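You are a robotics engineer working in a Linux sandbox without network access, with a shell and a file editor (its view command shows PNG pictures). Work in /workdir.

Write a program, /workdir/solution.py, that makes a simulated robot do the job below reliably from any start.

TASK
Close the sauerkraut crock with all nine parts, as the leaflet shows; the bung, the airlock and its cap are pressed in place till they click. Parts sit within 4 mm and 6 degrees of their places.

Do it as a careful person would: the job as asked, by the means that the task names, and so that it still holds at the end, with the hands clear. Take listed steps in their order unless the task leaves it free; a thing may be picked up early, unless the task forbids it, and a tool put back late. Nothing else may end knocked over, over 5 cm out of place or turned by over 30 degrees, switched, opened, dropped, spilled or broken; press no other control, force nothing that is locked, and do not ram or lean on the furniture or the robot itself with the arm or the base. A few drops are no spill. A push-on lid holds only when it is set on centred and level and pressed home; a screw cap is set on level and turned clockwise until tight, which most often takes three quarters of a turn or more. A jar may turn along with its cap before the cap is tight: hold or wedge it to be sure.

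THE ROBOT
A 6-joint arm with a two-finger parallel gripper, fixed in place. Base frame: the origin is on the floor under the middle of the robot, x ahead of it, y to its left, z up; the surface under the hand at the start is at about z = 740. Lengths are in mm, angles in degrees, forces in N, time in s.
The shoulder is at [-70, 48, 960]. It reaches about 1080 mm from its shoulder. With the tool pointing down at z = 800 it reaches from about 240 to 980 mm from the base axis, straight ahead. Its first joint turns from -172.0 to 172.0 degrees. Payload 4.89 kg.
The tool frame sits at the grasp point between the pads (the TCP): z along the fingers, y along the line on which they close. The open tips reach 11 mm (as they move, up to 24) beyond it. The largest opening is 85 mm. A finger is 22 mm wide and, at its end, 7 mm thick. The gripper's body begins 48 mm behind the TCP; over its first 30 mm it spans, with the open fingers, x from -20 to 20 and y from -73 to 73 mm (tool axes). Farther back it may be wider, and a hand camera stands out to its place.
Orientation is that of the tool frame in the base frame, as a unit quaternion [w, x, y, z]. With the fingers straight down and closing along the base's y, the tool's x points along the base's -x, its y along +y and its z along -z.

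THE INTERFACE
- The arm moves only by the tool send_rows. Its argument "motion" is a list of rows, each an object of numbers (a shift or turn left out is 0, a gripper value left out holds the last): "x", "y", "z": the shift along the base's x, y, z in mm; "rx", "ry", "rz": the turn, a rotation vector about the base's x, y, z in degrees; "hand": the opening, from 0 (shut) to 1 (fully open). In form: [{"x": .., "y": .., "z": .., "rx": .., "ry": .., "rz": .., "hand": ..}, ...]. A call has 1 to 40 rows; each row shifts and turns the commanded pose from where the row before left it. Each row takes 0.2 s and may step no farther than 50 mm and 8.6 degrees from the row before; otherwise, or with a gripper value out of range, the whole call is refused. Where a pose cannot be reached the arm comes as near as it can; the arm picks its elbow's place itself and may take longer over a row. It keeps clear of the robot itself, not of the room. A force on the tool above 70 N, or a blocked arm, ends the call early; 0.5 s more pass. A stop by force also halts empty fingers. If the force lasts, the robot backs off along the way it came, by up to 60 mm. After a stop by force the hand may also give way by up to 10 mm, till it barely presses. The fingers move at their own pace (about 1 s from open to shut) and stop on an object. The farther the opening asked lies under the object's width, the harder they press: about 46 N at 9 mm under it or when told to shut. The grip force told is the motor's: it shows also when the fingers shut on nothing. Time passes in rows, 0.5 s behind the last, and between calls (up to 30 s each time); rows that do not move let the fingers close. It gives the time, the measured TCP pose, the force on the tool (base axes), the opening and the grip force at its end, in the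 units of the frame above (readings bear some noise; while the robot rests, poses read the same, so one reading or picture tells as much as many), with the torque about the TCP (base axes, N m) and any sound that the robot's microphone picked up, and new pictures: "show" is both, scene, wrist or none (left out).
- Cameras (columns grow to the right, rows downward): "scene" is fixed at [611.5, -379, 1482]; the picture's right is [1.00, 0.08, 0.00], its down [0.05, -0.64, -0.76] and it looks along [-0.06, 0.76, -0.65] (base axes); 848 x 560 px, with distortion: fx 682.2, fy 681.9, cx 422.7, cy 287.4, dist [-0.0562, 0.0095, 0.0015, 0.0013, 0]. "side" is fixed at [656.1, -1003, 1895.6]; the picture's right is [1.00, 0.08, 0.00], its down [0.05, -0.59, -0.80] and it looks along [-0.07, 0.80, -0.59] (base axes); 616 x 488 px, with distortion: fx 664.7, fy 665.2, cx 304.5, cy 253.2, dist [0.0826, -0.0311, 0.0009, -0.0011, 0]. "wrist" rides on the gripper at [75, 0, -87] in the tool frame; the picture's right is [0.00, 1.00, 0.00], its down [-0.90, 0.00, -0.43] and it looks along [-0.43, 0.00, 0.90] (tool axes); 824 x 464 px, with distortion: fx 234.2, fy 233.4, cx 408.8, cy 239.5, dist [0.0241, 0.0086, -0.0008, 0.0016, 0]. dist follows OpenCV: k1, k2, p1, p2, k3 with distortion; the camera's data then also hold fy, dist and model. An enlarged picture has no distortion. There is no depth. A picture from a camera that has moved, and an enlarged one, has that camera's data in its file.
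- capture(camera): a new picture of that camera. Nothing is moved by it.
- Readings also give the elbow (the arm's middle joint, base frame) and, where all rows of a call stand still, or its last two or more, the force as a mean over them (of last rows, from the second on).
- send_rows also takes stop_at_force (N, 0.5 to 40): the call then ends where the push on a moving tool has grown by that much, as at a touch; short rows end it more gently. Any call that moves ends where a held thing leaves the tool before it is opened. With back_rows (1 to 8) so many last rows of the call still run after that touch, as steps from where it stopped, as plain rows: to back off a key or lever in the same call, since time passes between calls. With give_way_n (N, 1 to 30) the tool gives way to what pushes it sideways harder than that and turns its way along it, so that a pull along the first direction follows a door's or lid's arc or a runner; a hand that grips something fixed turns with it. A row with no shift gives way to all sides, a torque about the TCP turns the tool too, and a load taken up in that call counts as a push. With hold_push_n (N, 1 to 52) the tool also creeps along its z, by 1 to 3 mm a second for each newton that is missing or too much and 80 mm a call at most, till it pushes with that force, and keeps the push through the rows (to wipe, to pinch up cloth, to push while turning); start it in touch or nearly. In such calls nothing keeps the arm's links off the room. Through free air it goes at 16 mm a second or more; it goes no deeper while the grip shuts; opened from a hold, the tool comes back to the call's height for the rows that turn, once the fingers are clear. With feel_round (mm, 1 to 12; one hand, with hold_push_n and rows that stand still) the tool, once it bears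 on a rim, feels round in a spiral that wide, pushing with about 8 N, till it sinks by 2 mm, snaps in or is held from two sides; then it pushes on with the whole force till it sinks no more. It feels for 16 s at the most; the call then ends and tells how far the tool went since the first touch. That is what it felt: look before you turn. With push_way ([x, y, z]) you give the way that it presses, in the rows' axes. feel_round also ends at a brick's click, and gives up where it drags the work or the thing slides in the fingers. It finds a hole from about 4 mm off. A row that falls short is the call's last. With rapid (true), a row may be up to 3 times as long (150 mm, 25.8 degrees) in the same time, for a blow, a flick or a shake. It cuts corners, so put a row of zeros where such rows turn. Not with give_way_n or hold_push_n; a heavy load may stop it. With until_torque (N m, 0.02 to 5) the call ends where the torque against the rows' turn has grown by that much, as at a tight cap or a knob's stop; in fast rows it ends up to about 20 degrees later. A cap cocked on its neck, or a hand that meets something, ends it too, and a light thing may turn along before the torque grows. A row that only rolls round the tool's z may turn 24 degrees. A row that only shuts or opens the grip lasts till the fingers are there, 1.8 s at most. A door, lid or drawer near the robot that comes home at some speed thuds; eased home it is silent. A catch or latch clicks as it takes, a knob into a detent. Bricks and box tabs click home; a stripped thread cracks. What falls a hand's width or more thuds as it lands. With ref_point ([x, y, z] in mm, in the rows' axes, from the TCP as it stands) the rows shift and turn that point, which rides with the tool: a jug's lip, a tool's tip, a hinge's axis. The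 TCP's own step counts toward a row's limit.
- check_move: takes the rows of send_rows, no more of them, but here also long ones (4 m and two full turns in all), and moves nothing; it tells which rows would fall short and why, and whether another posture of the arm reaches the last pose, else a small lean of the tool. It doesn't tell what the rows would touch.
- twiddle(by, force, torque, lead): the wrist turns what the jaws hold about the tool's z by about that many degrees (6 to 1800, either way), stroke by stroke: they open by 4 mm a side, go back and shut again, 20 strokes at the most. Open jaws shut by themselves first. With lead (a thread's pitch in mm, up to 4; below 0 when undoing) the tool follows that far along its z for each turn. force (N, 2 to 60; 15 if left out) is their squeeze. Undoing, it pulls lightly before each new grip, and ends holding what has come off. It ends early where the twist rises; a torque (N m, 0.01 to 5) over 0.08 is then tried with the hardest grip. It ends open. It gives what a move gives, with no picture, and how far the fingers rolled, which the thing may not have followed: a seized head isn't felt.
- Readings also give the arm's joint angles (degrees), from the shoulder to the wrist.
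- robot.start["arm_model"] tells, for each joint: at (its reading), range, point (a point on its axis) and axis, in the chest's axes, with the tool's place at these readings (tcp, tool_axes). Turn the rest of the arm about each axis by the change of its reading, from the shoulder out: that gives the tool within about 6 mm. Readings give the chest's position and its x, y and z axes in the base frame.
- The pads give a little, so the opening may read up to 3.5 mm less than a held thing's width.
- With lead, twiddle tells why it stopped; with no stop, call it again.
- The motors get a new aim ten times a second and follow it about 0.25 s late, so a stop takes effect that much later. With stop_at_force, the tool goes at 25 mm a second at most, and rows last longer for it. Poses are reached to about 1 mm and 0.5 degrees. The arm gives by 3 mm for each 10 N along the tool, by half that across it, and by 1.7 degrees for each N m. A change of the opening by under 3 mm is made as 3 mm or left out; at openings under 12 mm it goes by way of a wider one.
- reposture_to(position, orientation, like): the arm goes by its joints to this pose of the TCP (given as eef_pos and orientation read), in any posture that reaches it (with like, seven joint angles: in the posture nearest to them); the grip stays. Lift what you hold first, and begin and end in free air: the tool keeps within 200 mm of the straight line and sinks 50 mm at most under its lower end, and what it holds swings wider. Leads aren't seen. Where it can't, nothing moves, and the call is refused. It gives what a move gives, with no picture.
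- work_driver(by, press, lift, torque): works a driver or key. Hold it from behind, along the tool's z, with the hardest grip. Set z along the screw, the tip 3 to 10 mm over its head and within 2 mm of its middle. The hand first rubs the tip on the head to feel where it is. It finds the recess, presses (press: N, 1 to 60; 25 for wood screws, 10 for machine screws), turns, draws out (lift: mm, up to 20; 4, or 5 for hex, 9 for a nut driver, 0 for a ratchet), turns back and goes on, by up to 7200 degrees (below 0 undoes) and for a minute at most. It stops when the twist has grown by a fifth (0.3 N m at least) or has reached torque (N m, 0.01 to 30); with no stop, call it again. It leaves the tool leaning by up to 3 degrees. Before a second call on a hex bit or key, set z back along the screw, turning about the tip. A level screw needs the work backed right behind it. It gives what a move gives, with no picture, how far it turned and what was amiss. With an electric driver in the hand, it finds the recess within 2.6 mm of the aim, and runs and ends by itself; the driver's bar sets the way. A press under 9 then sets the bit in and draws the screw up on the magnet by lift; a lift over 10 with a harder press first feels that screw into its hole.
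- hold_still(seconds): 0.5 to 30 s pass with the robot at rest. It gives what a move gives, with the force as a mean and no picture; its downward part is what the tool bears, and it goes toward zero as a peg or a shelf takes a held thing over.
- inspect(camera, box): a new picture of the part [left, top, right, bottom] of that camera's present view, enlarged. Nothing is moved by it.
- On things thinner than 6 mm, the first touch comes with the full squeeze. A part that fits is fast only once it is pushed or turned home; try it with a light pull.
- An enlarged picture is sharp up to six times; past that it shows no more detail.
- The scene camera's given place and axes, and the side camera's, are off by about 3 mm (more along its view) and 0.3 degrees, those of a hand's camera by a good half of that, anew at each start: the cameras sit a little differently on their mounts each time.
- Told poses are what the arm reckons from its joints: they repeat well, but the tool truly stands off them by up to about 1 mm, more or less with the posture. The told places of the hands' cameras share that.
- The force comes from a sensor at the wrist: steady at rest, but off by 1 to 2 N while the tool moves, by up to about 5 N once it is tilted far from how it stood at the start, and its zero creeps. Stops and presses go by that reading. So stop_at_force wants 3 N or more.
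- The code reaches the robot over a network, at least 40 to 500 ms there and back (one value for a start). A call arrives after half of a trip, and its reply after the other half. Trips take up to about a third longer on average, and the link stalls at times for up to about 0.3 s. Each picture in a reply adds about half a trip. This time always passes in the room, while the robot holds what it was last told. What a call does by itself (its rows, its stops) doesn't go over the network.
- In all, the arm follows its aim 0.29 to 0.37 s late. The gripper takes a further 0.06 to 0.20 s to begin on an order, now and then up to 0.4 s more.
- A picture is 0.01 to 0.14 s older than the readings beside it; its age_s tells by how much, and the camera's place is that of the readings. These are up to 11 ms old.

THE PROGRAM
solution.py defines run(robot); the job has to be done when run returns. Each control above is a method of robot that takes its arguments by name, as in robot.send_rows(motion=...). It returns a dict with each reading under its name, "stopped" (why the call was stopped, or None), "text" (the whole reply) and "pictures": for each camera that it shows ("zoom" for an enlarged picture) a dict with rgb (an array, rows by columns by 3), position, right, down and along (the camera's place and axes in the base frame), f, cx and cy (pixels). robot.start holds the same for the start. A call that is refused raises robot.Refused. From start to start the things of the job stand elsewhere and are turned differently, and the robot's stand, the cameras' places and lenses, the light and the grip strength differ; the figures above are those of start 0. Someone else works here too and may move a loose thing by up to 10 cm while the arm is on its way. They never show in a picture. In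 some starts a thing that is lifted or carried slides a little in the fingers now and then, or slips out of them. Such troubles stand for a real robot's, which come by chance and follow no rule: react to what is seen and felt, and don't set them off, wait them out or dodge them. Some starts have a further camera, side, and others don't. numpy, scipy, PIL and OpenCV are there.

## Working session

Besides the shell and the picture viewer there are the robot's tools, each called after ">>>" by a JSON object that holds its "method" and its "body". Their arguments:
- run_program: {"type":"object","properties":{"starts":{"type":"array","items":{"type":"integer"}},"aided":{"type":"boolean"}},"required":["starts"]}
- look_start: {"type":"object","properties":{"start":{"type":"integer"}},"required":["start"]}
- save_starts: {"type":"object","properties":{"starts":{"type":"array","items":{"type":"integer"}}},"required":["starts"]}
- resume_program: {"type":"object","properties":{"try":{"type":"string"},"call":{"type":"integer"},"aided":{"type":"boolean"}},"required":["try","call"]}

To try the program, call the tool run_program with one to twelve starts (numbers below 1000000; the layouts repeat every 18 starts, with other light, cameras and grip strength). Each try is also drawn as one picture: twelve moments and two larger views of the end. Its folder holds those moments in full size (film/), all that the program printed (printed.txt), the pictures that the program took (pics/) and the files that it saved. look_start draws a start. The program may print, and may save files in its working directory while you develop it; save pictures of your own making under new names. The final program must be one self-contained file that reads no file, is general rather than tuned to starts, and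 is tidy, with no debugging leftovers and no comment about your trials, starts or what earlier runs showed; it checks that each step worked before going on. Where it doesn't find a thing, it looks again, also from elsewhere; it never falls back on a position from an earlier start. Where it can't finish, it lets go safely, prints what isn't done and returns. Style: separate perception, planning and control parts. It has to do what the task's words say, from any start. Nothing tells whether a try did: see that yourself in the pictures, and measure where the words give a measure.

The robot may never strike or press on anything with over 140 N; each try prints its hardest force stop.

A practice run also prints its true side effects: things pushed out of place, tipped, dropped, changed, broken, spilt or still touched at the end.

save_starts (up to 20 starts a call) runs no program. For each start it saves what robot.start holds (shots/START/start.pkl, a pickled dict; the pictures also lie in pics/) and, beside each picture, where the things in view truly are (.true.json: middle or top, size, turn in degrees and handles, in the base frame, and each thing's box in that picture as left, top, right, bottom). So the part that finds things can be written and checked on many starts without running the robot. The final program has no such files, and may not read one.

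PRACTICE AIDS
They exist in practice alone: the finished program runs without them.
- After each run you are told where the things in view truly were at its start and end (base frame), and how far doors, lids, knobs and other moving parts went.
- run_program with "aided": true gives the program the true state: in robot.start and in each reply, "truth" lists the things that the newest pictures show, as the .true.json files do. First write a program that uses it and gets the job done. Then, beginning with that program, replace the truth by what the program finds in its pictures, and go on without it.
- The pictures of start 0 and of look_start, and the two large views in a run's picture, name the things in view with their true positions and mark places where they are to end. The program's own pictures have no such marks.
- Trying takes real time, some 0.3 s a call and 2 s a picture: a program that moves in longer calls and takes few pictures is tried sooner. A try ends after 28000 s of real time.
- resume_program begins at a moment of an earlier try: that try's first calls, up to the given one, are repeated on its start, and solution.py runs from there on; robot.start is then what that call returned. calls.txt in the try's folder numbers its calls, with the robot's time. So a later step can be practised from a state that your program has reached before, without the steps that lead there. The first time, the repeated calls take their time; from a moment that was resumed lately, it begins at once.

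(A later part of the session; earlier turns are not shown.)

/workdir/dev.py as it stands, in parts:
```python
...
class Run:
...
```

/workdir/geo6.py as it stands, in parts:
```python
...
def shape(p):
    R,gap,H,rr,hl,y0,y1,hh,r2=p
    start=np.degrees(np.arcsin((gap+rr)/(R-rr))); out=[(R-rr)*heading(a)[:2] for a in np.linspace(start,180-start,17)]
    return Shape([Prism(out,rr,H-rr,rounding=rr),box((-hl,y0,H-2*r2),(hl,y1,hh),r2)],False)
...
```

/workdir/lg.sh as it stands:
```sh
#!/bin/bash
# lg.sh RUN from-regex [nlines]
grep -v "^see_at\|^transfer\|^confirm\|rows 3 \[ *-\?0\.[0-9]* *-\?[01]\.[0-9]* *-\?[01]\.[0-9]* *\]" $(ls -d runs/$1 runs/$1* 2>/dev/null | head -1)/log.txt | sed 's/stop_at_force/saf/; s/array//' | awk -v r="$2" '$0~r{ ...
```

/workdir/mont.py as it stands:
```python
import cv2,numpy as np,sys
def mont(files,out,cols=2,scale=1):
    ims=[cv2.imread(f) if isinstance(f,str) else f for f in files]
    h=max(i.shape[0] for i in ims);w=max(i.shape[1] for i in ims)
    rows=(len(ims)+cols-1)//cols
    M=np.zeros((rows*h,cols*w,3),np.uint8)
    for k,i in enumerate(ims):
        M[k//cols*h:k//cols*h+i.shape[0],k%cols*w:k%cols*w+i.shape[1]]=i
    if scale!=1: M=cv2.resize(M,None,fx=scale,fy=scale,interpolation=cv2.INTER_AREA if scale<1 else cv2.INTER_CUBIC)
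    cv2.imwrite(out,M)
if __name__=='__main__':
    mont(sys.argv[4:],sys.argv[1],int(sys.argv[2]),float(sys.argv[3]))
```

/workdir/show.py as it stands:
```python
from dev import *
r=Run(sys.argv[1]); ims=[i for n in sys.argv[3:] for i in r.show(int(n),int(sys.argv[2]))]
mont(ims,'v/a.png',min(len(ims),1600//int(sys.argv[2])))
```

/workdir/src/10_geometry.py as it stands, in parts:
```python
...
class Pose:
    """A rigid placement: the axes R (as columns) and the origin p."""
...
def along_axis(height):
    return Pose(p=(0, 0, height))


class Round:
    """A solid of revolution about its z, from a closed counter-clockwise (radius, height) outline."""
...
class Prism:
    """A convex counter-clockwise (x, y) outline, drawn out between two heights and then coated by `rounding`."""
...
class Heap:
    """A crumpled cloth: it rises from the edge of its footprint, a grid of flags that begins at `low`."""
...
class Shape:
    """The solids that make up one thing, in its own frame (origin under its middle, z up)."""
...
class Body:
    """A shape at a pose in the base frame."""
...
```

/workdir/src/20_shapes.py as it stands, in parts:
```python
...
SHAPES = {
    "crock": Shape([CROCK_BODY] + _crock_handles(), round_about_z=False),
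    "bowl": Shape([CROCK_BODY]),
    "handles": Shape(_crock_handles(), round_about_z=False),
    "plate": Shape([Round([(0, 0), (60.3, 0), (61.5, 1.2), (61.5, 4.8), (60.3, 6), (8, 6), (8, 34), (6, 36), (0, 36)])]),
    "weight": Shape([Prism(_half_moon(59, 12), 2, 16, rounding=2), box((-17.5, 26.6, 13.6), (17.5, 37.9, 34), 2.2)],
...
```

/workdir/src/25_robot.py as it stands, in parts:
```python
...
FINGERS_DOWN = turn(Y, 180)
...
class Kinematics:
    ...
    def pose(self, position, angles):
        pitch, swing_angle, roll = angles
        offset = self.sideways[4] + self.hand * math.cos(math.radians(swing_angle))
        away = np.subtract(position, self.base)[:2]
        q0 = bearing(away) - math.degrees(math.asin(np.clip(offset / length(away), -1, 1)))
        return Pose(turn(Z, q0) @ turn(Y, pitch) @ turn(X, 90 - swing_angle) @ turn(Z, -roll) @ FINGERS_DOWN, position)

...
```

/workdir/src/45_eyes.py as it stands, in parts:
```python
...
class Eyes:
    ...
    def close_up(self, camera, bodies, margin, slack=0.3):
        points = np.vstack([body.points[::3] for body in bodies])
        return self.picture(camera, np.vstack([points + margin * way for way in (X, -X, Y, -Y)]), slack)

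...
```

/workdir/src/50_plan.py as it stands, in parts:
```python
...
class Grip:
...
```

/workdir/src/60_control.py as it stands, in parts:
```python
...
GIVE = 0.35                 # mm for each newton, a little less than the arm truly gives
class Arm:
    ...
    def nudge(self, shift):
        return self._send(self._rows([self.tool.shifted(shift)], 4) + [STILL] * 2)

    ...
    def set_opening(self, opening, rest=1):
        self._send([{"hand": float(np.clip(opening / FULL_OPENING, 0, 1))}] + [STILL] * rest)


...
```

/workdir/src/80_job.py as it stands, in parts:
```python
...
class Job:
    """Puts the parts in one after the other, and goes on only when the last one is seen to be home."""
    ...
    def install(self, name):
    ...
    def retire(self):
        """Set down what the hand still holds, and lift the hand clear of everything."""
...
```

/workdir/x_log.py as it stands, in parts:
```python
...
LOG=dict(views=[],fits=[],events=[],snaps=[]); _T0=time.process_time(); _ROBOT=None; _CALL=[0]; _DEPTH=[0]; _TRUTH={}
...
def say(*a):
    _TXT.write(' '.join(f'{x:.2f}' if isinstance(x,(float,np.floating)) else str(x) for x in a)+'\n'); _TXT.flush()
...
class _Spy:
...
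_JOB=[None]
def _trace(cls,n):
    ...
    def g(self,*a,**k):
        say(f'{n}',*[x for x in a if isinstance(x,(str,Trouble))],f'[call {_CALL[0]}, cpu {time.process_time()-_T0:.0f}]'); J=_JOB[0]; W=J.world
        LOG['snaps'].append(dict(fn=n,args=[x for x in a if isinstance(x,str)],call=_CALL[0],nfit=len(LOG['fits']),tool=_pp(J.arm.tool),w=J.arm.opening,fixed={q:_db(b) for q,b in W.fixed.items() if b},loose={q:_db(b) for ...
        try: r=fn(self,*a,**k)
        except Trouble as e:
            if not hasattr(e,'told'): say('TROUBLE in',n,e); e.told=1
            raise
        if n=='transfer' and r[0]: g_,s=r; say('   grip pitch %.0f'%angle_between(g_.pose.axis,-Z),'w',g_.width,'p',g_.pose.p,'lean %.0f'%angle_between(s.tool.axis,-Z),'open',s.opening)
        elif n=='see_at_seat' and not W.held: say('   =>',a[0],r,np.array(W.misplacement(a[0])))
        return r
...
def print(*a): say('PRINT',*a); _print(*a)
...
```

```bash
cd /workdir && ./lg.sh 018_start36 "^put airlock" 70 | cut -c1-200
```

```text
put airlock [call 230, cpu 98]
line_up airlock [call 230, cpu 98]
   #231 t428.9 rows 37 [-192.5   16.7  140.1]   -> [510.6 351.7 982.7] F [-0.9 -0.  -2.1] w 35.60 35.80  
  fit83 fit_body other v [79, 80] 0.70 [0.8, 0.6] mid [519.1 351.3 824.3] tilt 7.0 yaw 37.3 moved [ 0.4 -1.1  0.3] 0.2deg
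  fit84 fit_body bung v [79, 80] 0.73 [0.8, 0.67] mid [514.4 344.9 888.3] tilt 7.3 yaw -45.8 moved [0.  0.  0.1] 0.1deg
  fit85 fit_body airlock v [79, 80] 0.54 [0.63, 0.45] mid [510.1 341.1 959.4] tilt 8.6 yaw -105.1 moved [0.9 0.1 0.1] 2.1deg
   #234 t431.7 rows 4 [ -0.7  -0.1 -17.9]   -> [509.3 351.6 964.5] F [-0.8 -0.3 -2. ] w 35.60 35.80  
   #238 t442.7 rows 34 [  2.8   2.7 -33.5]  {'saf': 4} -> [512.8 353.7 937.8] F [-1.1 -0.3 -1. ] w 35.60 35.80 TOUCH 
   #239 t444.1 rows 2 [0. 0. 0.] hand 45.0  -> [512.9 353.6 937.9] F [-0.8 -0.2 -1.3] w 45.60 0.30  
   #240 t445.7 rows 4 [-1.7 -1.5 17.9]   -> [511.4 352.2 956.3] F [-1.   0.2 -2.8] w 45.60 0.00  
   #241 t447.7 rows 6 [-6.3 -5.3 61.1]   -> [ 504.1  347.  1017.2] F [-1.4 -0.3 -2.6] w 45.60 0.00  
   #242 t449.5 rows 2 [0. 0. 0.] hand 85.0  -> [ 504.1  347.  1017.2] F [-1.2 -0.2 -3.1] w 85.20 0.10  
secure airlock [call 242, cpu 99]
  fit86 fit_body other v [81, 82] 0.69 [0.76, 0.61] mid [519.  351.2 824.1] tilt 6.9 yaw 37.3 moved [-0.  -0.1 -0.3] 0.1deg
  fit87 fit_body bung v [81, 82] 0.68 [0.69, 0.67] mid [514.3 345.  888.2] tilt 7.1 yaw -45.9 moved [-0.   0.1  0.1] 0.2deg
  fit88 fit_body airlock v [81, 82] 0.55 [0.56, 0.55] mid [513.1 340.2 911.7] tilt 16.6 yaw -105.1 moved [ 0.8 -2.1 -3.2] 12.2deg
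  fit89 fit_body airlock v [81, 82] 0.23 [0.3, 0.16] mid [513.4 338.7 910.7] tilt 7.2 yaw -105.1 moved [ 0.3 -1.5 -1. ] 0.2deg
   => airlock True [ 2.9 -2.2 12.2]
TROUBLE in secure it sits badly
PRINT airlock: it sits badly
recover it sits badly [call 244, cpu 99]
   #245 t451.8 rows 2 [0. 0. 0.] hand 85.0  -> [ 504.1  347.  1017.2] F [-1.1 -0.2 -3.2] w 85.20 0.00  
fetch airlock [call 245, cpu 99]
study airlock [call 245, cpu 99]
   #246 t455.1 rows 11 [  3.  -29.3   0.1]   -> [ 507.8  317.7 1017.1] F [-0.3  0.3 -0.2] w 85.20 0.20  
  fit90 recognise airlock v [83, 84] 0.53 [0.54, 0.52] mid [513.1 341.  910.3] tilt 16.4 yaw -0.2 
  fit91 fit_body other v [85, 86] 0.71 [0.84, 0.58] mid [519.3 352.  824. ] tilt 6.9 yaw 37.3 moved [ 0.3  0.8 -0.2] 0.1deg
  fit92 fit_body bung v [85, 86] 0.91 [0.91] mid [514.5 345.8 888. ] tilt 7.1 yaw -45.8 moved [-0.1 -0.  -0. ] 0.0deg
  fit93 fit_body airlock v [85, 86] 0.52 [0.51, 0.53] mid [513.2 341.4 911. ] tilt 16.6 yaw -0.2 moved [0.1 0.3 0.7] 0.3deg
  fit94 fit_body airlock v [85, 86] 0.19 [0.2, 0.19] mid [512.7 342.2 910.6] tilt 7.3 yaw -0.9 moved [-0.5  0.8 -0.3] 0.2deg
   => airlock True [ 2.6 -2.8 12.3]
   grip pitch 0 w 36 p [-0.   0.  55.3] lean 17 open 54
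take airlock [call 250, cpu 102]
   #251 t460.8 rows 8 [  3.8   0.5 -28.2]   -> [511.6 318.  989. ] F [0.5 0.3 1. ] w 85.20 0.00  
  fit95 fit_body airlock v [83, 84, 87, 88] 0.50 [0.54, 0.52, 0.48, 0.47] mid [513.  341.1 910.4] tilt 16.3 yaw -0.2 moved [-0.2 -0.2 -0.5] 0.3deg
   #254 t463.4 rows 2 [0. 0. 0.] hand 54.0  -> [511.6 318.  989. ] F [0.3 0.  1. ] w 54.20 0.00  
   #255 t464.8 rows 3 [  0.2   5.7 -19.8]   -> [511.5 324.  968.7] F [ 0.5 -0.1  0.6] w 54.20 0.00  
   #256 t467.6 rows 10 [  1.1  11.1 -37.8]  {'saf': 6} -> [513.4 334.9 931.1] F [0.5 0.2 0.5] w 54.20 0.10  
   #259 t472.6 rows 4 [-0.2 -5.2 17.2]   -> [512.2 330.4 947.8] F [0.2 0.1 0.1] w 35.60 46.20  
   #260 t474.4 rows 5 [ -0.8 -12.4  40.6]   -> [511.5 317.9 988.5] F [ 0.2 -0.1 -0. ] w 35.60 46.10  
put airlock [call 260, cpu 102]
line_up airlock [call 260, cpu 102]
   #261 t477.7 rows 12 [-5.2 19.8 -7.4]   -> [506.  337.6 980.9] F [ 0.4 -0.7  0.5] w 35.60 46.90  
  fit96 fit_body other v [89, 90] 0.72 [0.75, 0.68] mid [519.3 352.3 824. ] tilt 6.9 yaw 37.4 moved [-0.   0.3  0.1] 0.1deg
  fit97 fit_body bung v [89, 90] 0.73 [0.74, 0.72] mid [514.5 346.1 887.9] tilt 6.8 yaw -45.8 moved [ 0.  -0.1 -0.2] 0.2deg
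  fit98 fit_body airlock v [89, 90] 0.42 [0.47, 0.37] mid [508.9 339.5 959.9] tilt 6.5 yaw -60.6 moved [1.  0.1 0.6] 0.6deg
  fit99 fit_body airlock v [89, 90] 0.42 [0.47, 0.37] mid [508.9 339.5 959.9] tilt 6.5 yaw -60.6 moved [1.  0.1 0.6] 0.6deg
   #264 t480.6 rows 4 [  0.9   2.1 -18.3]   -> [506.9 339.1 962.7] F [-0.2 -0.6  0.4] w 35.60 37.40  
   #266 t488.9 rows 35 [  3.    2.5 -33.8]  {'saf': 4} -> [510.  343.1 934.9] F [ 0.7 -0.4  0.9] w 35.60 37.10 TOUCH 
   #267 t490.5 rows 2 [0. 0. 0.] hand 45.0  -> [510.  343.1 934.9] F [ 0.3 -0.4  0.9] w 45.00 0.00  
   #268 t492.1 rows 4 [-1.7 -1.7 17.8]   -> [508.6 341.3 952.7] F [-0.1 -0.3 -0.1] w 45.00 0.10  
   #269 t494.1 rows 6 [-6.3 -5.9 62.5]   -> [ 502.3  335.2 1015. ] F [ 0.1 -0.2 -0.1] w 45.00 0.10  
   #270 t495.9 rows 2 [0. 0. 0.] hand 85.0  -> [ 502.3  335.2 1015. ] F [ 0.5 -0.2 -0.3] w 84.90 0.00  
secure airlock [call 270, cpu 103]
  fit100 fit_body other v [91, 92] 0.77 [0.85, 0.68] mid [519.2 352.3 824.1] tilt 6.9 yaw 37.4 moved [-0.   0.1  0.1] 0.1deg
  fit101 fit_body bung v [91, 92] 0.96 [0.96] mid [514.4 346.1 888.1] tilt 7.2 yaw -45.8 moved [-0.  -0.   0.1] 0.5deg
  fit102 fit_body airlock v [91, 92] 0.35 [0.33, 0.36] mid [513.  343.9 906.8] tilt 9.5 yaw -61.5 moved [ 0.  -1.2 -7.1] 7.5deg
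  fit103 fit_body airlock v [91, 92] 0.40 [0.35, 0.46] mid [511.5 346.7 901.3] tilt 10.4 yaw -59.8 moved [ -1.5   1.6 -12.7] 6.9deg
  fit104 fit_body airlock v [91, 92] 0.44 [0.38, 0.5] mid [512.7 345.4 900. ] tilt 7.0 yaw -60.6 moved [ 1.2 -1.3 -1.2] 0.3deg
   => airlock True [  0.6 -14.    0.3]
press_home airlock [call 272, cpu 104]
   #273 t499.3 rows 6 [  2.1   2.9 -27.2]   -> [504.5 338.1 988. ] F [ 0.3 -0.2  0.5] w 84.90 0.10  
   #274 t501.3 rows 2 [0. 0. 0.] hand 24.0  -> [504.5 338.1 988. ] F [ 0.2 -0.3  0.5] w 23.90 0.10  
   #275 t502.9 rows 4 [  2.    1.8 -22.1]   -> [506.2 340.1 966.1] F [ 0.1 -0.1  0.6] w 23.90 0.00  
   #276 t505.6 rows 15 [  1.7   1.  -14. ]  {'saf': 4} -> [507.1 340.4 959.8] F [-0.4 -0.4  1.5] w 23.90 0.10 TOUCH 
   #277 t507.2 rows 4 [-1.7 -1.5 17.9]   -> [505.6 338.7 977.9] F [ 0.2 -0.1 -0.3] w 23.90 0.10  
   #278 t508.6 rows 3 [-2.1 -1.4 19.8]   -> [503.4 337.9 997.7] F [-0.2 -0.4  0.2] w 23.90 0.00  
   #279 t510.8 rows 2 [0. 0. 0.] hand 85.0  -> [502.9 337.7 997.6] F [ 0.1 -0.2  0.3] w 85.20 0.00  
  fit105 fit_body other v [93, 94] 0.64 [0.63, 0.64] mid [519.1 352.5 824. ] tilt 6.9 yaw 37.4 moved [-0.1  0.2 -0.1] 0.1deg
  fit106 fit_body bung v [93, 94] 0.00 [0.0] mid [514.3 346.2 888. ] tilt 7.2 yaw -45.7 moved [-0. -0. -0.] 0.0deg
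```

```bash
cd /workdir && export OMP_NUM_THREADS=1; ./lg.sh 018_start36 "^fetch airlock" 16 | cut -c1-200; python3 show.py 018_start36 330 81 82 85 88
```

```text
fetch airlock [call 218, cpu 94]
study airlock [call 218, cpu 94]
   #219 t399.4 rows 18 [ 188.2  -45.9 -103.7]   -> [696.2 292.  865.9] F [-0.3 -0.4  0.9] w 84.90 0.20  
  fit81 recognise airlock v [75, 76] 0.64 [0.57, 0.76] mid [690.2 317.5 767.5] tilt 88.4 yaw -33.2 
   grip pitch 45 w 36 p [-13.    0.   56.3] lean 43 open 54
take airlock [call 221, cpu 98]
   #222 t408.4 rows 22 [  6.2  43.7 -24.8]   -> [701.9 336.4 841.7] F [-0.5  0.4 -2.7] w 84.90 0.00  
  fit82 fit_body airlock v [75, 76, 77, 78] 0.61 [0.5, 0.75, 0.67, 0.58] mid [689.6 316.5 769. ] tilt 88.8 yaw -33.4 moved [-0.6 -1.   1.4] 0.4deg
   #225 t411.2 rows 2 [0. 0. 0.] hand 54.0  -> [701.9 336.4 841.7] F [-0.2  0.5 -3. ] w 53.90 0.10  
   #226 t412.6 rows 3 [ -0.   -1.6 -19.3]   -> [702.6 334.5 822.1] F [-0.7  0.6 -2.6] w 53.90 0.10  
   #227 t415.4 rows 10 [ -0.7   0.3 -39.7]  {'saf': 6} -> [701.4 334.8 782.5] F [-0.8  0.7 -2.5] w 53.90 0.20  
   #229 t418.8 rows 3 [ 0.1 -0.  18. ]   -> [701.  334.8 800. ] F [-0.5  0.6 -3.6] w 35.60 35.80  
   #230 t420.5 rows 5 [ 0.9 -0.  42.4]   -> [701.8 334.1 842.7] F [-0.6  0.7 -3.2] w 35.60 35.90  
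put airlock [call 230, cpu 98]
line_up airlock [call 230, cpu 98]
   #231 t428.9 rows 37 [-192.5   16.7  140.1]   -> [510.6 351.7 982.7] F [-0.9 -0.  -2.1] w 35.60 35.80  
```

```bash
cd /workdir && for r in 017_start45 017_start48 018_start40 018_start43 018_start36; do echo $r; ./lg.sh $r "^put bung" 22 | grep -v "fit_body\|^put\|^line\|rows 14\|hand 85" | cut -c1-120 | head -12; done
```

```text
017_start45
   #206 t419.9 rows 27 [ 27.1 208.2 126.4]   -> [639.6 430.8 959.8] F [-1.1 -0.  -0.3] w 25.20 16.80  
   #209 t423.2 rows 4 [  0.9  -0.3 -17.4]   -> [641.6 430.4 942.3] F [-1.3  0.3 -0.3] w 29.60 35.90  
   #211 t428.3 rows 27 [ -0.1   0.3 -26.2]  {'saf': 4} -> [640.6 430.3 932.1] F [-1.5  1.7  0.3] w 30.00 50.80 TOUCH 
   #212 t430.0 rows 3 [-0.1  0.1 -2.5]   -> [640.6 430.4 931.3] F [-1.6  1.1  2.6] w 30.00 50.70  
   #213 t431.6 rows 3 [-0.1  0.1 -2.5]   -> [640.6 430.6 930.5] F [-1.9  0.6  6.5] w 30.00 51.00  
   #214 t433.2 rows 3 [-0.1  0.  -2.5]   -> [640.3 430.6 929.4] F [-2.2  0.2  9.6] w 30.00 50.70  
   #215 t434.8 rows 3 [-0.1 -0.  -2.3]   -> [640.5 430.6 927.5] F [-2.3 -0.3 10.7] w 30.00 50.90  
   #218 t439.8 rows 4 [-0.1 -0.2  6.1]   -> [640.4 430.6 927. ] F [0.9 0.8 4.5] w 30.00 51.10  
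   #220 t443.3 rows 2 [0. 0. 0.] hand 39.0  -> [639.6 430.3 926.9] F [-0.5  0.9 -0.5] w 39.60 0.10  
   #221 t444.9 rows 3 [ 0.3  0.1 18. ]   -> [639.9 430.3 945.4] F [-1.3  0.8 -0.4] w 39.60 0.10  
   #222 t446.9 rows 5 [ 0.8  0.2 50. ]   -> [641.4 430.9 995.5] F [-1.5  0.7 -0.7] w 39.60 0.10  
secure bung [call 223, cpu 56]
017_start48
   #197 t427.0 rows 15 [-170.1  155.6  115. ]   -> [572.5 276.5 952.2] F [0.1 0.5 0.4] w 25.50 16.70  
   #200 t431.4 rows 4 [  0.9   3.4 -18.3]   -> [572.8 280.2 934.1] F [-0.2  0.1  0.7] w 28.80 42.30  
   #203 t438.0 rows 27 [  1.9   2.4 -25.9]  {'saf': 4} -> [574.3 281.  924.1] F [-1.   0.6  0.5] w 28.80 37.40 TOUCH 
   #204 t439.6 rows 3 [ 0.1  0.2 -2.5]   -> [574.4 280.8 923.3] F [-1.1  1.2  3.1] w 28.80 37.50  
   #205 t441.4 rows 3 [ 0.1  0.3 -2.5]   -> [574.7 280.8 922.5] F [-1.6  0.7  7.6] w 28.80 37.60  
   #206 t443.0 rows 3 [ 0.1  0.3 -2.5]   -> [574.7 281.1 921.6] F [-3.1 -1.7 12. ] w 28.80 37.20  
   #208 t446.4 rows 3 [ 0.1  0.3 -2. ]   -> [574.5 281.2 919.5] F [-3.7 -1.6 15.4] w 28.80 37.20  
   #210 t450.2 rows 4 [-0.8 -0.7  5.8]   -> [574.5 281.2 919.4] F [1.1 0.1 4.8] w 28.80 38.10  
   #212 t453.8 rows 2 [0. 0. 0.] hand 39.0  -> [573.8 281.5 919.4] F [0.  0.7 0.4] w 39.20 0.00  
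   #213 t455.5 rows 3 [-1.4 -1.7 17.9]   -> [573.1 278.5 936.9] F [-0.3  0.5 -0.2] w 39.20 0.20  
   #214 t457.5 rows 5 [-4.4 -3.4 49.5]   -> [567.7 275.7 986.8] F [-0.5  0.3 -0. ] w 39.20 0.20  
secure bung [call 215, cpu 65]
018_start40
   #199 t376.2 rows 19 [-261.3  225.5  115.2]   -> [445.7 256.9 952.9] F [ 0.1  0.6 -0.5] w 25.20 16.00  
   #202 t379.0 rows 4 [  2.6   2.4 -18.4]   -> [448.1 259.3 934.6] F [ 0.4  0.9 -0.1] w 28.40 33.40  
   #203 t382.6 rows 27 [  2.3   2.2 -25.9]  {'saf': 4} -> [449.8 260.3 923.6] F [ 0.5 -0.3  0.6] w 28.80 36.60 TOUCH 
   #204 t384.1 rows 3 [ 0.2  0.1 -2.5]   -> [449.9 260.5 923.4] F [-0.7 -2.7  4.2] w 28.80 36.10  
   #205 t385.6 rows 3 [ 0.1 -0.2 -2.5]   -> [449.9 260.  922.4] F [-1.8 -0.9  9.2] w 28.80 36.60  
   #206 t387.1 rows 3 [ 0.   0.1 -2.5]   -> [449.9 260.1 921.4] F [-2.9 -0.7 12.6] w 28.80 36.20  
   #210 t393.2 rows 4 [-0.8 -0.6  6.4]   -> [450.  260.5 919.2] F [ 2.1 -0.2  1.9] w 28.80 36.20  
   #211 t394.7 rows 2 [0. 0. 0.] hand 39.0  -> [449.  259.5 918.3] F [0.3 0.5 0.1] w 39.20 0.10  
   #212 t396.1 rows 3 [-1.3 -1.2 17.9]   -> [447.5 258.7 936.5] F [ 0.1  0.4 -0.8] w 39.20 0.10  
   #213 t398.0 rows 5 [-3.6 -3.9 50.6]   -> [444.5 254.8 986.8] F [-0.4  0.2 -0.7] w 39.20 0.10  
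secure bung [call 214, cpu 64]
   => bung True [0.5 4.4 0.3]
018_start43
   #176 t332.1 rows 15 [-204.3  110.3  104.9]   -> [427.4 370.4 954.3] F [ 0.  -0.   0.7] w 25.70 17.10  
   #179 t335.3 rows 4 [  2.2   3.1 -17.6]   -> [429.1 373.8 936. ] F [-0.1 -0.1  1. ] w 29.60 50.00  
   #183 t343.2 rows 27 [  2.8   3.  -25.9]  {'saf': 4} -> [430.9 374.5 925. ] F [-0.4 -0.1  2.1] w 29.60 50.00 TOUCH 
   #184 t344.6 rows 3 [ 0.3  0.3 -2.5]   -> [430.9 374.5 924.8] F [-0.9 -0.6  5.1] w 29.60 49.90  
   #185 t346.0 rows 3 [ 0.3  0.3 -2.5]   -> [431.2 375.  921.8] F [-2.2 -0.1  6.4] w 29.60 49.80  
   #186 t347.4 rows 3 [ 0.2  0.3 -2.5]   -> [431.3 375.  921.3] F [-4.8 -0.6 10.4] w 29.60 50.00  
   #187 t348.8 rows 3 [-0.1  0.3 -2.4]   -> [431.4 375.3 920.9] F [-3.5 -3.2 13.3] w 29.60 50.10  
   #190 t353.1 rows 4 [-0.5 -0.6  4.4]   -> [430.8 374.9 916.1] F [ 0.1  0.1 -0.7] w 29.60 50.10  
   #191 t354.5 rows 2 [0. 0. 0.] hand 39.0  -> [430.9 375.1 917.2] F [-0.4 -0.4  0.3] w 39.80 0.10  
   #192 t355.9 rows 3 [-1.9 -2.  17.8]   -> [429.6 372.9 934.9] F [-0.1 -0.1  0.8] w 39.80 0.00  
   #193 t357.7 rows 5 [-6.3 -5.7 54.1]   -> [423.1 366.6 988.4] F [-0.5 -0.3  1. ] w 39.80 0.00  
secure bung [call 194, cpu 87]
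018_start36
   #180 t338.7 rows 20 [-343.3  213.4  114. ]   -> [508.1 340.1 951.8] F [ 0.2 -0.4  0.1] w 25.10 20.90  
   #183 t341.4 rows 4 [  1.1   2.3 -18.3]   -> [509.8 342.6 933.2] F [0.  0.  0.3] w 28.80 39.20  
   #187 t348.7 rows 26 [  2.    1.9 -25.6]  {'saf': 4} -> [510.6 343.  923.7] F [ 0.1 -0.1  0.3] w 29.10 42.90 TOUCH 
   #188 t350.1 rows 3 [ 0.2  0.2 -2.5]   -> [510.4 342.9 922.5] F [ 0.  -2.2  3.1] w 29.10 43.10  
   #189 t351.5 rows 3 [ 0.3  0.  -2.5]   -> [510.7 343.1 921.1] F [-3.2 -2.1  7. ] w 29.10 43.20  
   #190 t352.9 rows 3 [-0.1  0.1 -2.5]   -> [510.7 342.9 919. ] F [-1.7 -1.3  6.9] w 29.10 42.60  
   #191 t354.3 rows 3 [ 0.1  0.2 -2.5]   -> [510.7 343.  918.6] F [-2.  -3.8 10.9] w 29.10 43.20  
   #192 t355.7 rows 3 [ 0.1 -0.1 -2.1]   -> [510.9 343.2 918. ] F [-3.1 -2.  15. ] w 29.10 43.10  
   #195 t360.1 rows 4 [-0.7 -0.8  6.4]   -> [511.  343.1 917.2] F [1.7 0.2 4.8] w 29.10 41.70  
   #198 t364.5 rows 2 [0. 0. 0.] hand 39.0  -> [510.7 343.2 918. ] F [ 0.2 -0.4  1. ] w 39.10 0.00  
   #199 t365.9 rows 3 [-1.6 -1.4 17.9]   -> [508.8 341.4 935.7] F [ 0.1 -0.2  0. ] w 39.10 0.00  
   #200 t367.7 rows 5 [-4.3 -3.7 50.4]   -> [504.8 337.7 986. ] F [-0.  -0.3  0.1] w 39.10 0.10  
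```

View /workdir/v/a.png

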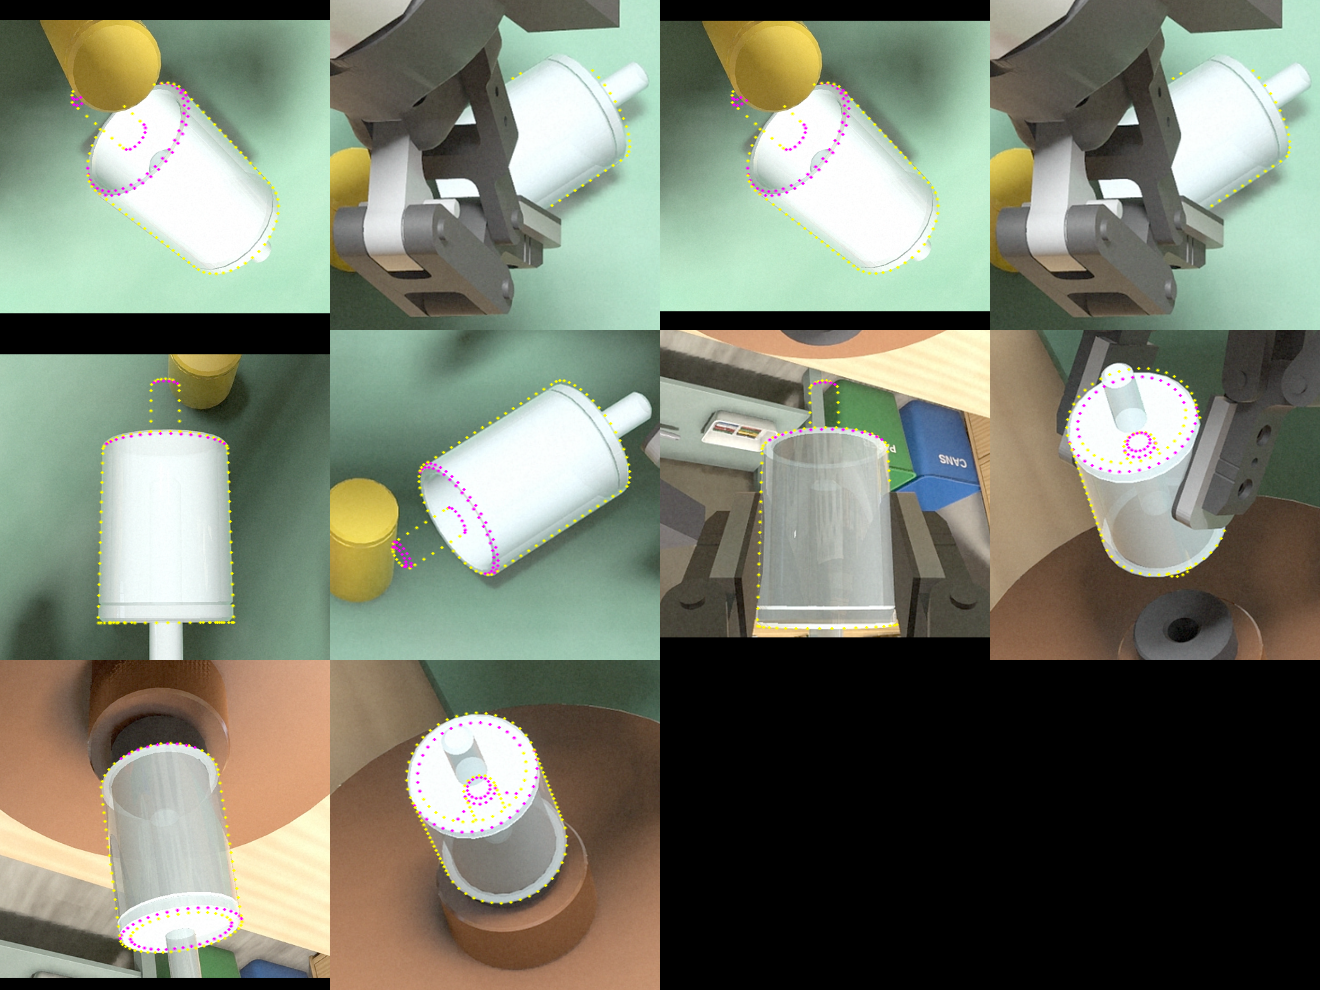

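```bash
cd /workdir && export OMP_NUM_THREADS=1; cat build.py; sed -n 190,200p runs/018_start44/calls.txt | cut -c1-150; grep -n "#19[0-6] " runs/018_start44/log.txt | cut -c1-150
cat > x_resume.py <<'E'
# ---- resume harness: RESUME=(run dir, call) ; experiment(job) is defined in the file after this one ----
def _mk(d):
    k,p=d
    if isinstance(k,str): return Body(SHAPES[k],Pose(*p))
    if k[0][0]=='H':
        h=Heap.__new__(Heap); vars(h).update(k[0][1]); return Body(Shape([h],False),Pose(*p))
    return Body(Shape([Round(s[1],Pose(*s[2])) if s[0]=='R' else Prism(s[1],s[2],s[3],Pose(*s[4])) for s in k],False),Pose(*p))
def resumed(robot):
    L=pickle.load(open(f'/workdir/runs/{RESUME[0]}/log.pkl','rb'))
    sn=[s for s in L['snaps'] if s['call']<=RESUME[1]][-1]
    spy=_Spy(robot); pics={c:robot.capture(camera=c)['pictures'][c] for c in ('scene','wrist')}
    spy.start={**L['start'],**robot.start,'pictures':pics,'arm_model':L['start']['arm_model'],'chest position':L['start']['chest position']}
    LOG['start']={k:v for k,v in spy.start.items() if k!='pictures'}
    J=_JOB[0]=Job(spy); W=J.world; J.parking=Pose(FINGERS_DOWN,L['start']['eef_pos']); J.arm.snaps=0
    W.fixed={k:_mk(b) for k,b in sn['fixed'].items()}; W.loose={k:_mk(b) for k,b in sn['loose'].items()}; W.seated=list(sn['seated']); W.handled=set(W.seated)
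    W.held=sn['held']; W.grip=sn['grip'] and Grip(Pose(*sn['grip'][0]),sn['grip'][1],1.0,2.0)
    J.eyes.mounts={k:Pose(*m) for k,m in sn['mounts'].items()}; J.eyes.is_calibrated=True
    J.eyes.gains=sn.get('gains',{})
    return J
def go_on(J,names):
    try:
        for n in names: J.install(n)
    except Trouble as t: print('stop',t)
    J.retire()
def run(robot):
    try: experiment(resumed(robot))
    except Exception as e: say(traceback.format_exc()); print('EXC',repr(e))
    finally: say('end cpu',time.process_time()-_T0); pickle.dump(LOG,open('log.pkl','wb'))
E
sed -i "s/held=W.held,grip=/gains=dict(J.eyes.gains),held=W.held,grip=/" x_log.py
cat > x_e.py <<'E'
RESUME=('018_start44',195)
def experiment(J):
    arm=J.arm; lid=J.world.loose['lid']; top=Body(SHAPES['bung'],lid.pose@along_axis(32))
    def pics():
        for c in('wrist','scene'): J.eyes.close_up(c,[top],14)
    pics()
    for w in (26,29.5,33,39):
        arm.set_opening(w); pics()
E
python3 build.py x_log.py x_resume.py x_e.py
```

```text
"""python3 build.py [extra files...]  -> solution.py = src/*.py + extras (dev hooks)"""
import glob,sys
txt=''.join(open(f).read().rstrip('\n')+'\n\n\n' for f in sorted(glob.glob('/workdir/src/*.py'))+sys.argv[1:]).rstrip('\n')+'\n'
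open('/workdir/solution.py','w').write(txt); compile(txt,'solution.py','exec'); print(len(txt.splitlines()),'lines')
190 324.1 s send_rows
191 325.4 s send_rows
192 326.8 s send_rows
193 328.1 s send_rows
194 329.6 s send_rows
195 330.9 s send_rows
196 332.3 s send_rows
197 333.6 s send_rows
198 335.3 s send_rows
199 337.3 s send_rows
200 337.4 s inspect
304:   #190 t324.1 rows 3 [ 0.3  0.2 -2.5]   -> [492.6 302.6 924. ] F [-0.5 -2.5  5.4] w 29.60 33.70  
305:   #191 t325.4 rows 3 [ 0.3  0.  -2.5]   -> [492.4 302.7 923.2] F [-1.  -0.5  8.9] w 29.60 33.70  
306:   #192 t326.8 rows 3 [ 0.3  0.3 -2.5]   -> [492.8 303.  922.3] F [-3.8 -3.  13.2] w 29.60 33.90  
307:   #193 t328.1 rows 3 [-0.2 -0.1 -1.1]   -> [492.6 302.9 921.9] F [-2.3 -0.8 16.2] w 29.60 33.30  
308:   #194 t329.6 rows 4 [-0.6 -0.5  5.7]   -> [492.6 302.9 922.6] F [-0.1  0.1  4.5] w 29.60 33.40  
309:   #195 t330.9 rows 3 [-0.1 -0.1  1.6]   -> [492.4 302.5 923.5] F [-0.2  0.4  2.5] w 29.60 33.60  
310:   #196 t332.3 rows 2 [0. 0. 0.] hand 39.0  -> [492.5 302.8 922.5] F [0.1 0.7 0.5] w 38.70 0.10  {'heard': 'thud'}
2247 lines
```

>>> {"method": "resume_program", "body": {"try": "018_start44", "call": 195}}

```text
start 44: the program ran to its end; ended at 338 s after 16 calls; force stops 0; side effects: none; picture: runs/019_start44/film.png
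truly, at the start (base frame, mm): sauerkraut crock middle [505.0, 315.0, 802.0], turned 35.0 degrees; press plate middle [515.0, 628.0, 770.0], turned -45.0 degrees; half-moon weight middle [357.0, 419.0, 762.0], turned 28.0 degrees; half-moon weight middle [437.0, 755.0, 769.0], turned -45.0 degrees; crock seal middle [343.0, 640.0, 757.0], turned -45.0 degrees; crock lid middle [846.0, 357.0, 770.0], turned -16.0 degrees; airlock float middle [898.0, 101.0, 757.0], turned -44.0 degrees; rubber bung middle [681.0, 223.0, 764.0], turned -18.0 degrees; airlock middle [867.0, 58.0, 758.0], turned -33.0 degrees; airlock cap middle [643.0, 78.0, 746.0], turned -170.0 degrees
truly, at the end (base frame, mm): sauerkraut crock middle [504.0, 315.0, 802.0], turned 35.0 degrees; press plate middle [501.0, 313.0, 822.0], turned -69.0 degrees; half-moon weight middle [480.0, 340.0, 828.0], turned 36.0 degrees; half-moon weight middle [522.0, 284.0, 826.0], turned -144.0 degrees; crock seal middle [499.0, 310.0, 855.0], turned -73.0 degrees; crock lid middle [497.0, 309.0, 871.0], turned -26.0 degrees; airlock float middle [898.0, 101.0, 757.0], turned -44.0 degrees; rubber bung middle [498.0, 186.0, 752.0], turned 178.0 degrees; airlock middle [867.0, 58.0, 758.0], turned -33.0 degrees; airlock cap middle [643.0, 78.0, 746.0], turned -170.0 degrees; green work board middle [615.0, 432.0, 754.0], turned -45.0 degrees
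```

```bash
cd /workdir && export OMP_NUM_THREADS=1; cat runs/019_start44/log.txt | cut -c1-170; python3 - <<'E'
from dev import *
r=Run('019_start44'); ims=[cv2.imdecode(l['jpg'],1)[:,:,::-1] for l in r.L['views']]
ims=[cv2.resize(i,(int(i.shape[1]*260/i.shape[0]),260)) for i in ims]
w=np.hstack([i[:,i.shape[1]//2-150:i.shape[1]//2+150] for i in ims[0::2]]); s=np.hstack([i[:,i.shape[1]//2-150:i.shape[1]//2+150] for i in ims[1::2]])
cv2.imwrite('v/a.png',(255*(np.vstack([w,s])/255)**0.7).astype(np.uint8))
E
```

```text
   #3 t332.8 rows 2 [0. 0. 0.] hand 26.0  -> [492.3 302.7 923.5] F [-0.1  0.6  2.6] w 29.60 16.50  
   #6 t334.9 rows 2 [0. 0. 0.] hand 29.5  -> [492.1 302.6 923.2] F [-0.1  0.6  0.4] w 29.90 0.10  {'heard': 'thud'}
   #9 t336.4 rows 2 [0. 0. 0.] hand 33.0  -> [492.1 302.6 923.2] F [-0.   0.6 -0.2] w 32.80 0.10  
   #12 t338.0 rows 2 [0. 0. 0.] hand 39.0  -> [492.1 302.6 923.1] F [-0.   0.6 -0.2] w 38.70 0.10  
end cpu 0.55
```

View /workdir/v/a.png

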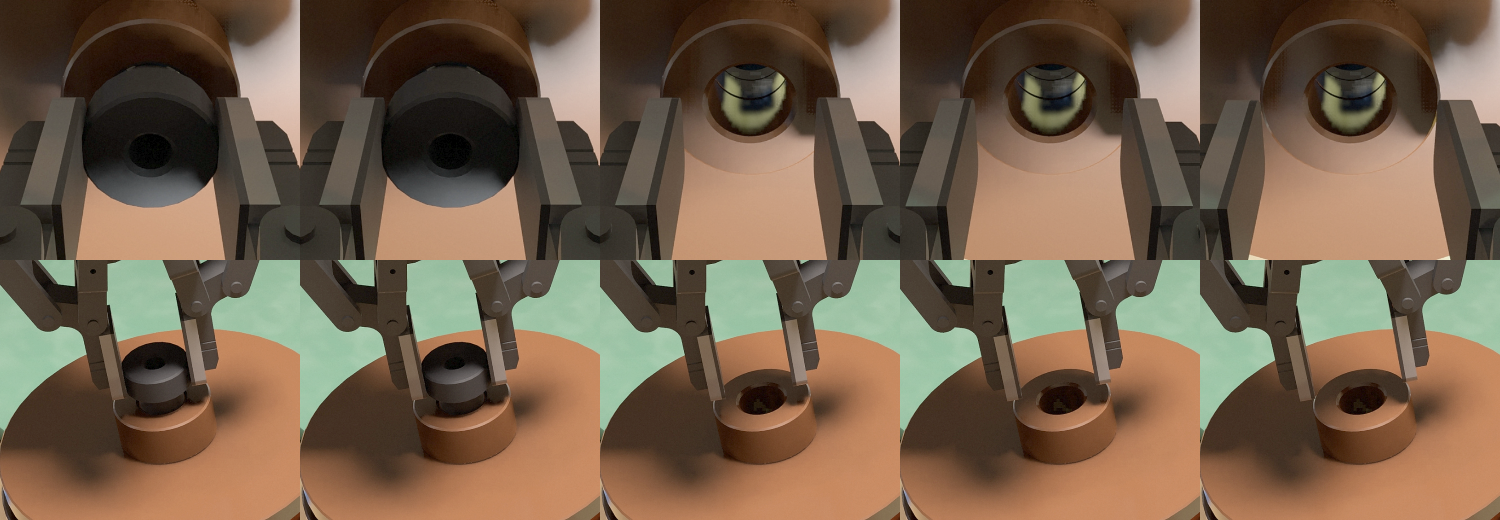

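```bash
cd /workdir && cat > x_e.py <<'E'
RESUME=('018_start44',189)
def experiment(J):
    arm=J.arm; lid=J.world.loose['lid']; up=lid.pose.axis; z0=arm.tool.p@up; f0=np.array([0.1,0.2,-0.3])
    def rep(t): say('==',t,'depth %.1f'%(z0-arm.tool.p@up),'F %.1f'%((arm.force-f0)@up))
    def step(d):
        side=arm.force-f0; side=side-(side@up)*up; arm.nudge(d*up+GIVE/3*side)
    for peak in (8,15,20,25,30):
        while (arm.force-f0)@up<peak and not arm.snaps: step(-1.5); rep('in')
        for _ in range(20):
            f=(arm.force-f0)@up
            if f<-1.5: break
            step(max(1.0,0.2*f)); rep('out')
        if arm.snaps: break
E
python3 build.py x_log.py x_resume.py x_e.py
```

```text
2252 lines
```

>>> {"method": "resume_program", "body": {"try": "018_start44", "call": 189}}

```text
start 44: the program ran to its end; ended at 482 s after 121 calls; force stops 0; side effects: crock bung is still touched; picture: runs/020_start44/film.png
truly, at the start (base frame, mm): sauerkraut crock middle [505.0, 315.0, 802.0], turned 35.0 degrees; press plate middle [515.0, 628.0, 770.0], turned -45.0 degrees; half-moon weight middle [357.0, 419.0, 762.0], turned 28.0 degrees; half-moon weight middle [437.0, 755.0, 769.0], turned -45.0 degrees; crock seal middle [343.0, 640.0, 757.0], turned -45.0 degrees; crock lid middle [846.0, 357.0, 770.0], turned -16.0 degrees; airlock float middle [898.0, 101.0, 757.0], turned -44.0 degrees; rubber bung middle [681.0, 223.0, 764.0], turned -18.0 degrees; airlock middle [867.0, 58.0, 758.0], turned -33.0 degrees; airlock cap middle [643.0, 78.0, 746.0], turned -170.0 degrees
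truly, at the end (base frame, mm): sauerkraut crock middle [504.0, 315.0, 801.0], turned 35.0 degrees; press plate middle [499.0, 311.0, 822.0], turned -69.0 degrees; half-moon weight middle [478.0, 338.0, 827.0], turned 36.0 degrees; half-moon weight middle [520.0, 282.0, 826.0], turned -144.0 degrees; crock seal middle [498.0, 310.0, 854.0], turned -73.0 degrees; crock lid middle [495.0, 308.0, 871.0], turned -26.0 degrees; airlock float middle [898.0, 101.0, 757.0], turned -44.0 degrees; rubber bung middle [493.0, 306.0, 895.0], turned 7.0 degrees; airlock middle [867.0, 58.0, 758.0], turned -33.0 degrees; airlock cap middle [643.0, 78.0, 746.0], turned -170.0 degrees; green work board middle [615.0, 432.0, 754.0], turned -45.0 degrees
```

```bash
cd /workdir && grep "^==\|heard" runs/020_start44/log.txt | awk '/^==/{if($2!=p){printf "\n%s: ",$2;p=$2}; printf "%s/%s ",$4,$6; next}{printf "[%s] ",$NF}'
```

```text
in: 0.3/4.0 0.6/6.8 1.1/9.2 
out: 1.1/5.4 0.9/3.3 0.3/2.0 -0.2/1.0 -1.2/-0.2 -2.2/-0.5 -3.4/-0.3 -4.3/-0.4 -5.2/-0.5 -6.3/-0.5 -7.2/-0.7 -7.9/-0.6 -9.3/-0.6 -10.1/-0.8 -11.0/-0.6 -12.1/-0.7 -12.9/-0.8 -14.0/-0.4 -15.4/-0.7 -16.6/-0.8 
in: -14.7/-0.6 -13.8/0.1 -11.6/0.3 -10.5/0.3 -8.4/0.4 -7.6/0.2 -5.2/0.2 -4.4/0.2 -2.7/0.3 -1.5/0.4 -0.5/2.9 -0.1/4.4 0.5/6.1 1.0/9.4 1.6/12.0 2.1/14.7 2.5/16.8 
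out: 2.5/10.5 2.3/6.0 1.4/4.0 0.3/1.9 -0.1/1.0 -0.2/0.5 -0.9/-0.3 -2.4/-0.4 -3.3/-0.4 -4.4/-0.5 -5.1/-0.3 -6.1/-0.6 -6.9/-0.7 -8.2/-0.7 -9.1/-0.7 -10.1/-0.7 -11.1/-0.9 -12.1/-0.9 -13.0/-0.8 -14.0/-0.7 
in: -12.9/-0.6 -11.9/-0.5 -9.7/-0.1 -8.8/-0.1 -6.9/-0.1 -5.7/0.1 -3.7/0.1 -2.6/0.2 -0.6/0.1 -0.7/2.7 0.4/4.7 0.6/6.9 1.2/9.7 1.7/12.1 2.1/14.2 4.3/13.1 4.3/18.6 4.5/20.4 
out: 4.5/11.2 4.5/5.3 4.5/3.6 4.4/1.1 4.3/-2.0 
in: 4.3/2.4 4.3/5.3 4.3/9.9 4.3/12.6 4.4/16.7 4.4/19.6 4.6/21.6 4.9/25.8 
out: 4.9/13.8 4.9/6.7 4.8/2.1 4.6/0.5 4.4/-1.4 4.1/-2.4 
in: 4.1/-0.2 4.1/4.8 4.1/7.3 4.1/12.2 4.1/14.2 4.2/19.0 4.4/21.3 4.6/23.3 5.6/26.5 6.5/26.5 7.9/26.6 10.4/25.3 11.5/25.4 11.6/28.1 11.7/32.7 
out: 11.6/17.7 11.5/8.4 11.5/4.9 11.5/2.5 11.5/0.4 11.1/-0.9 11.1/-2.9 
```

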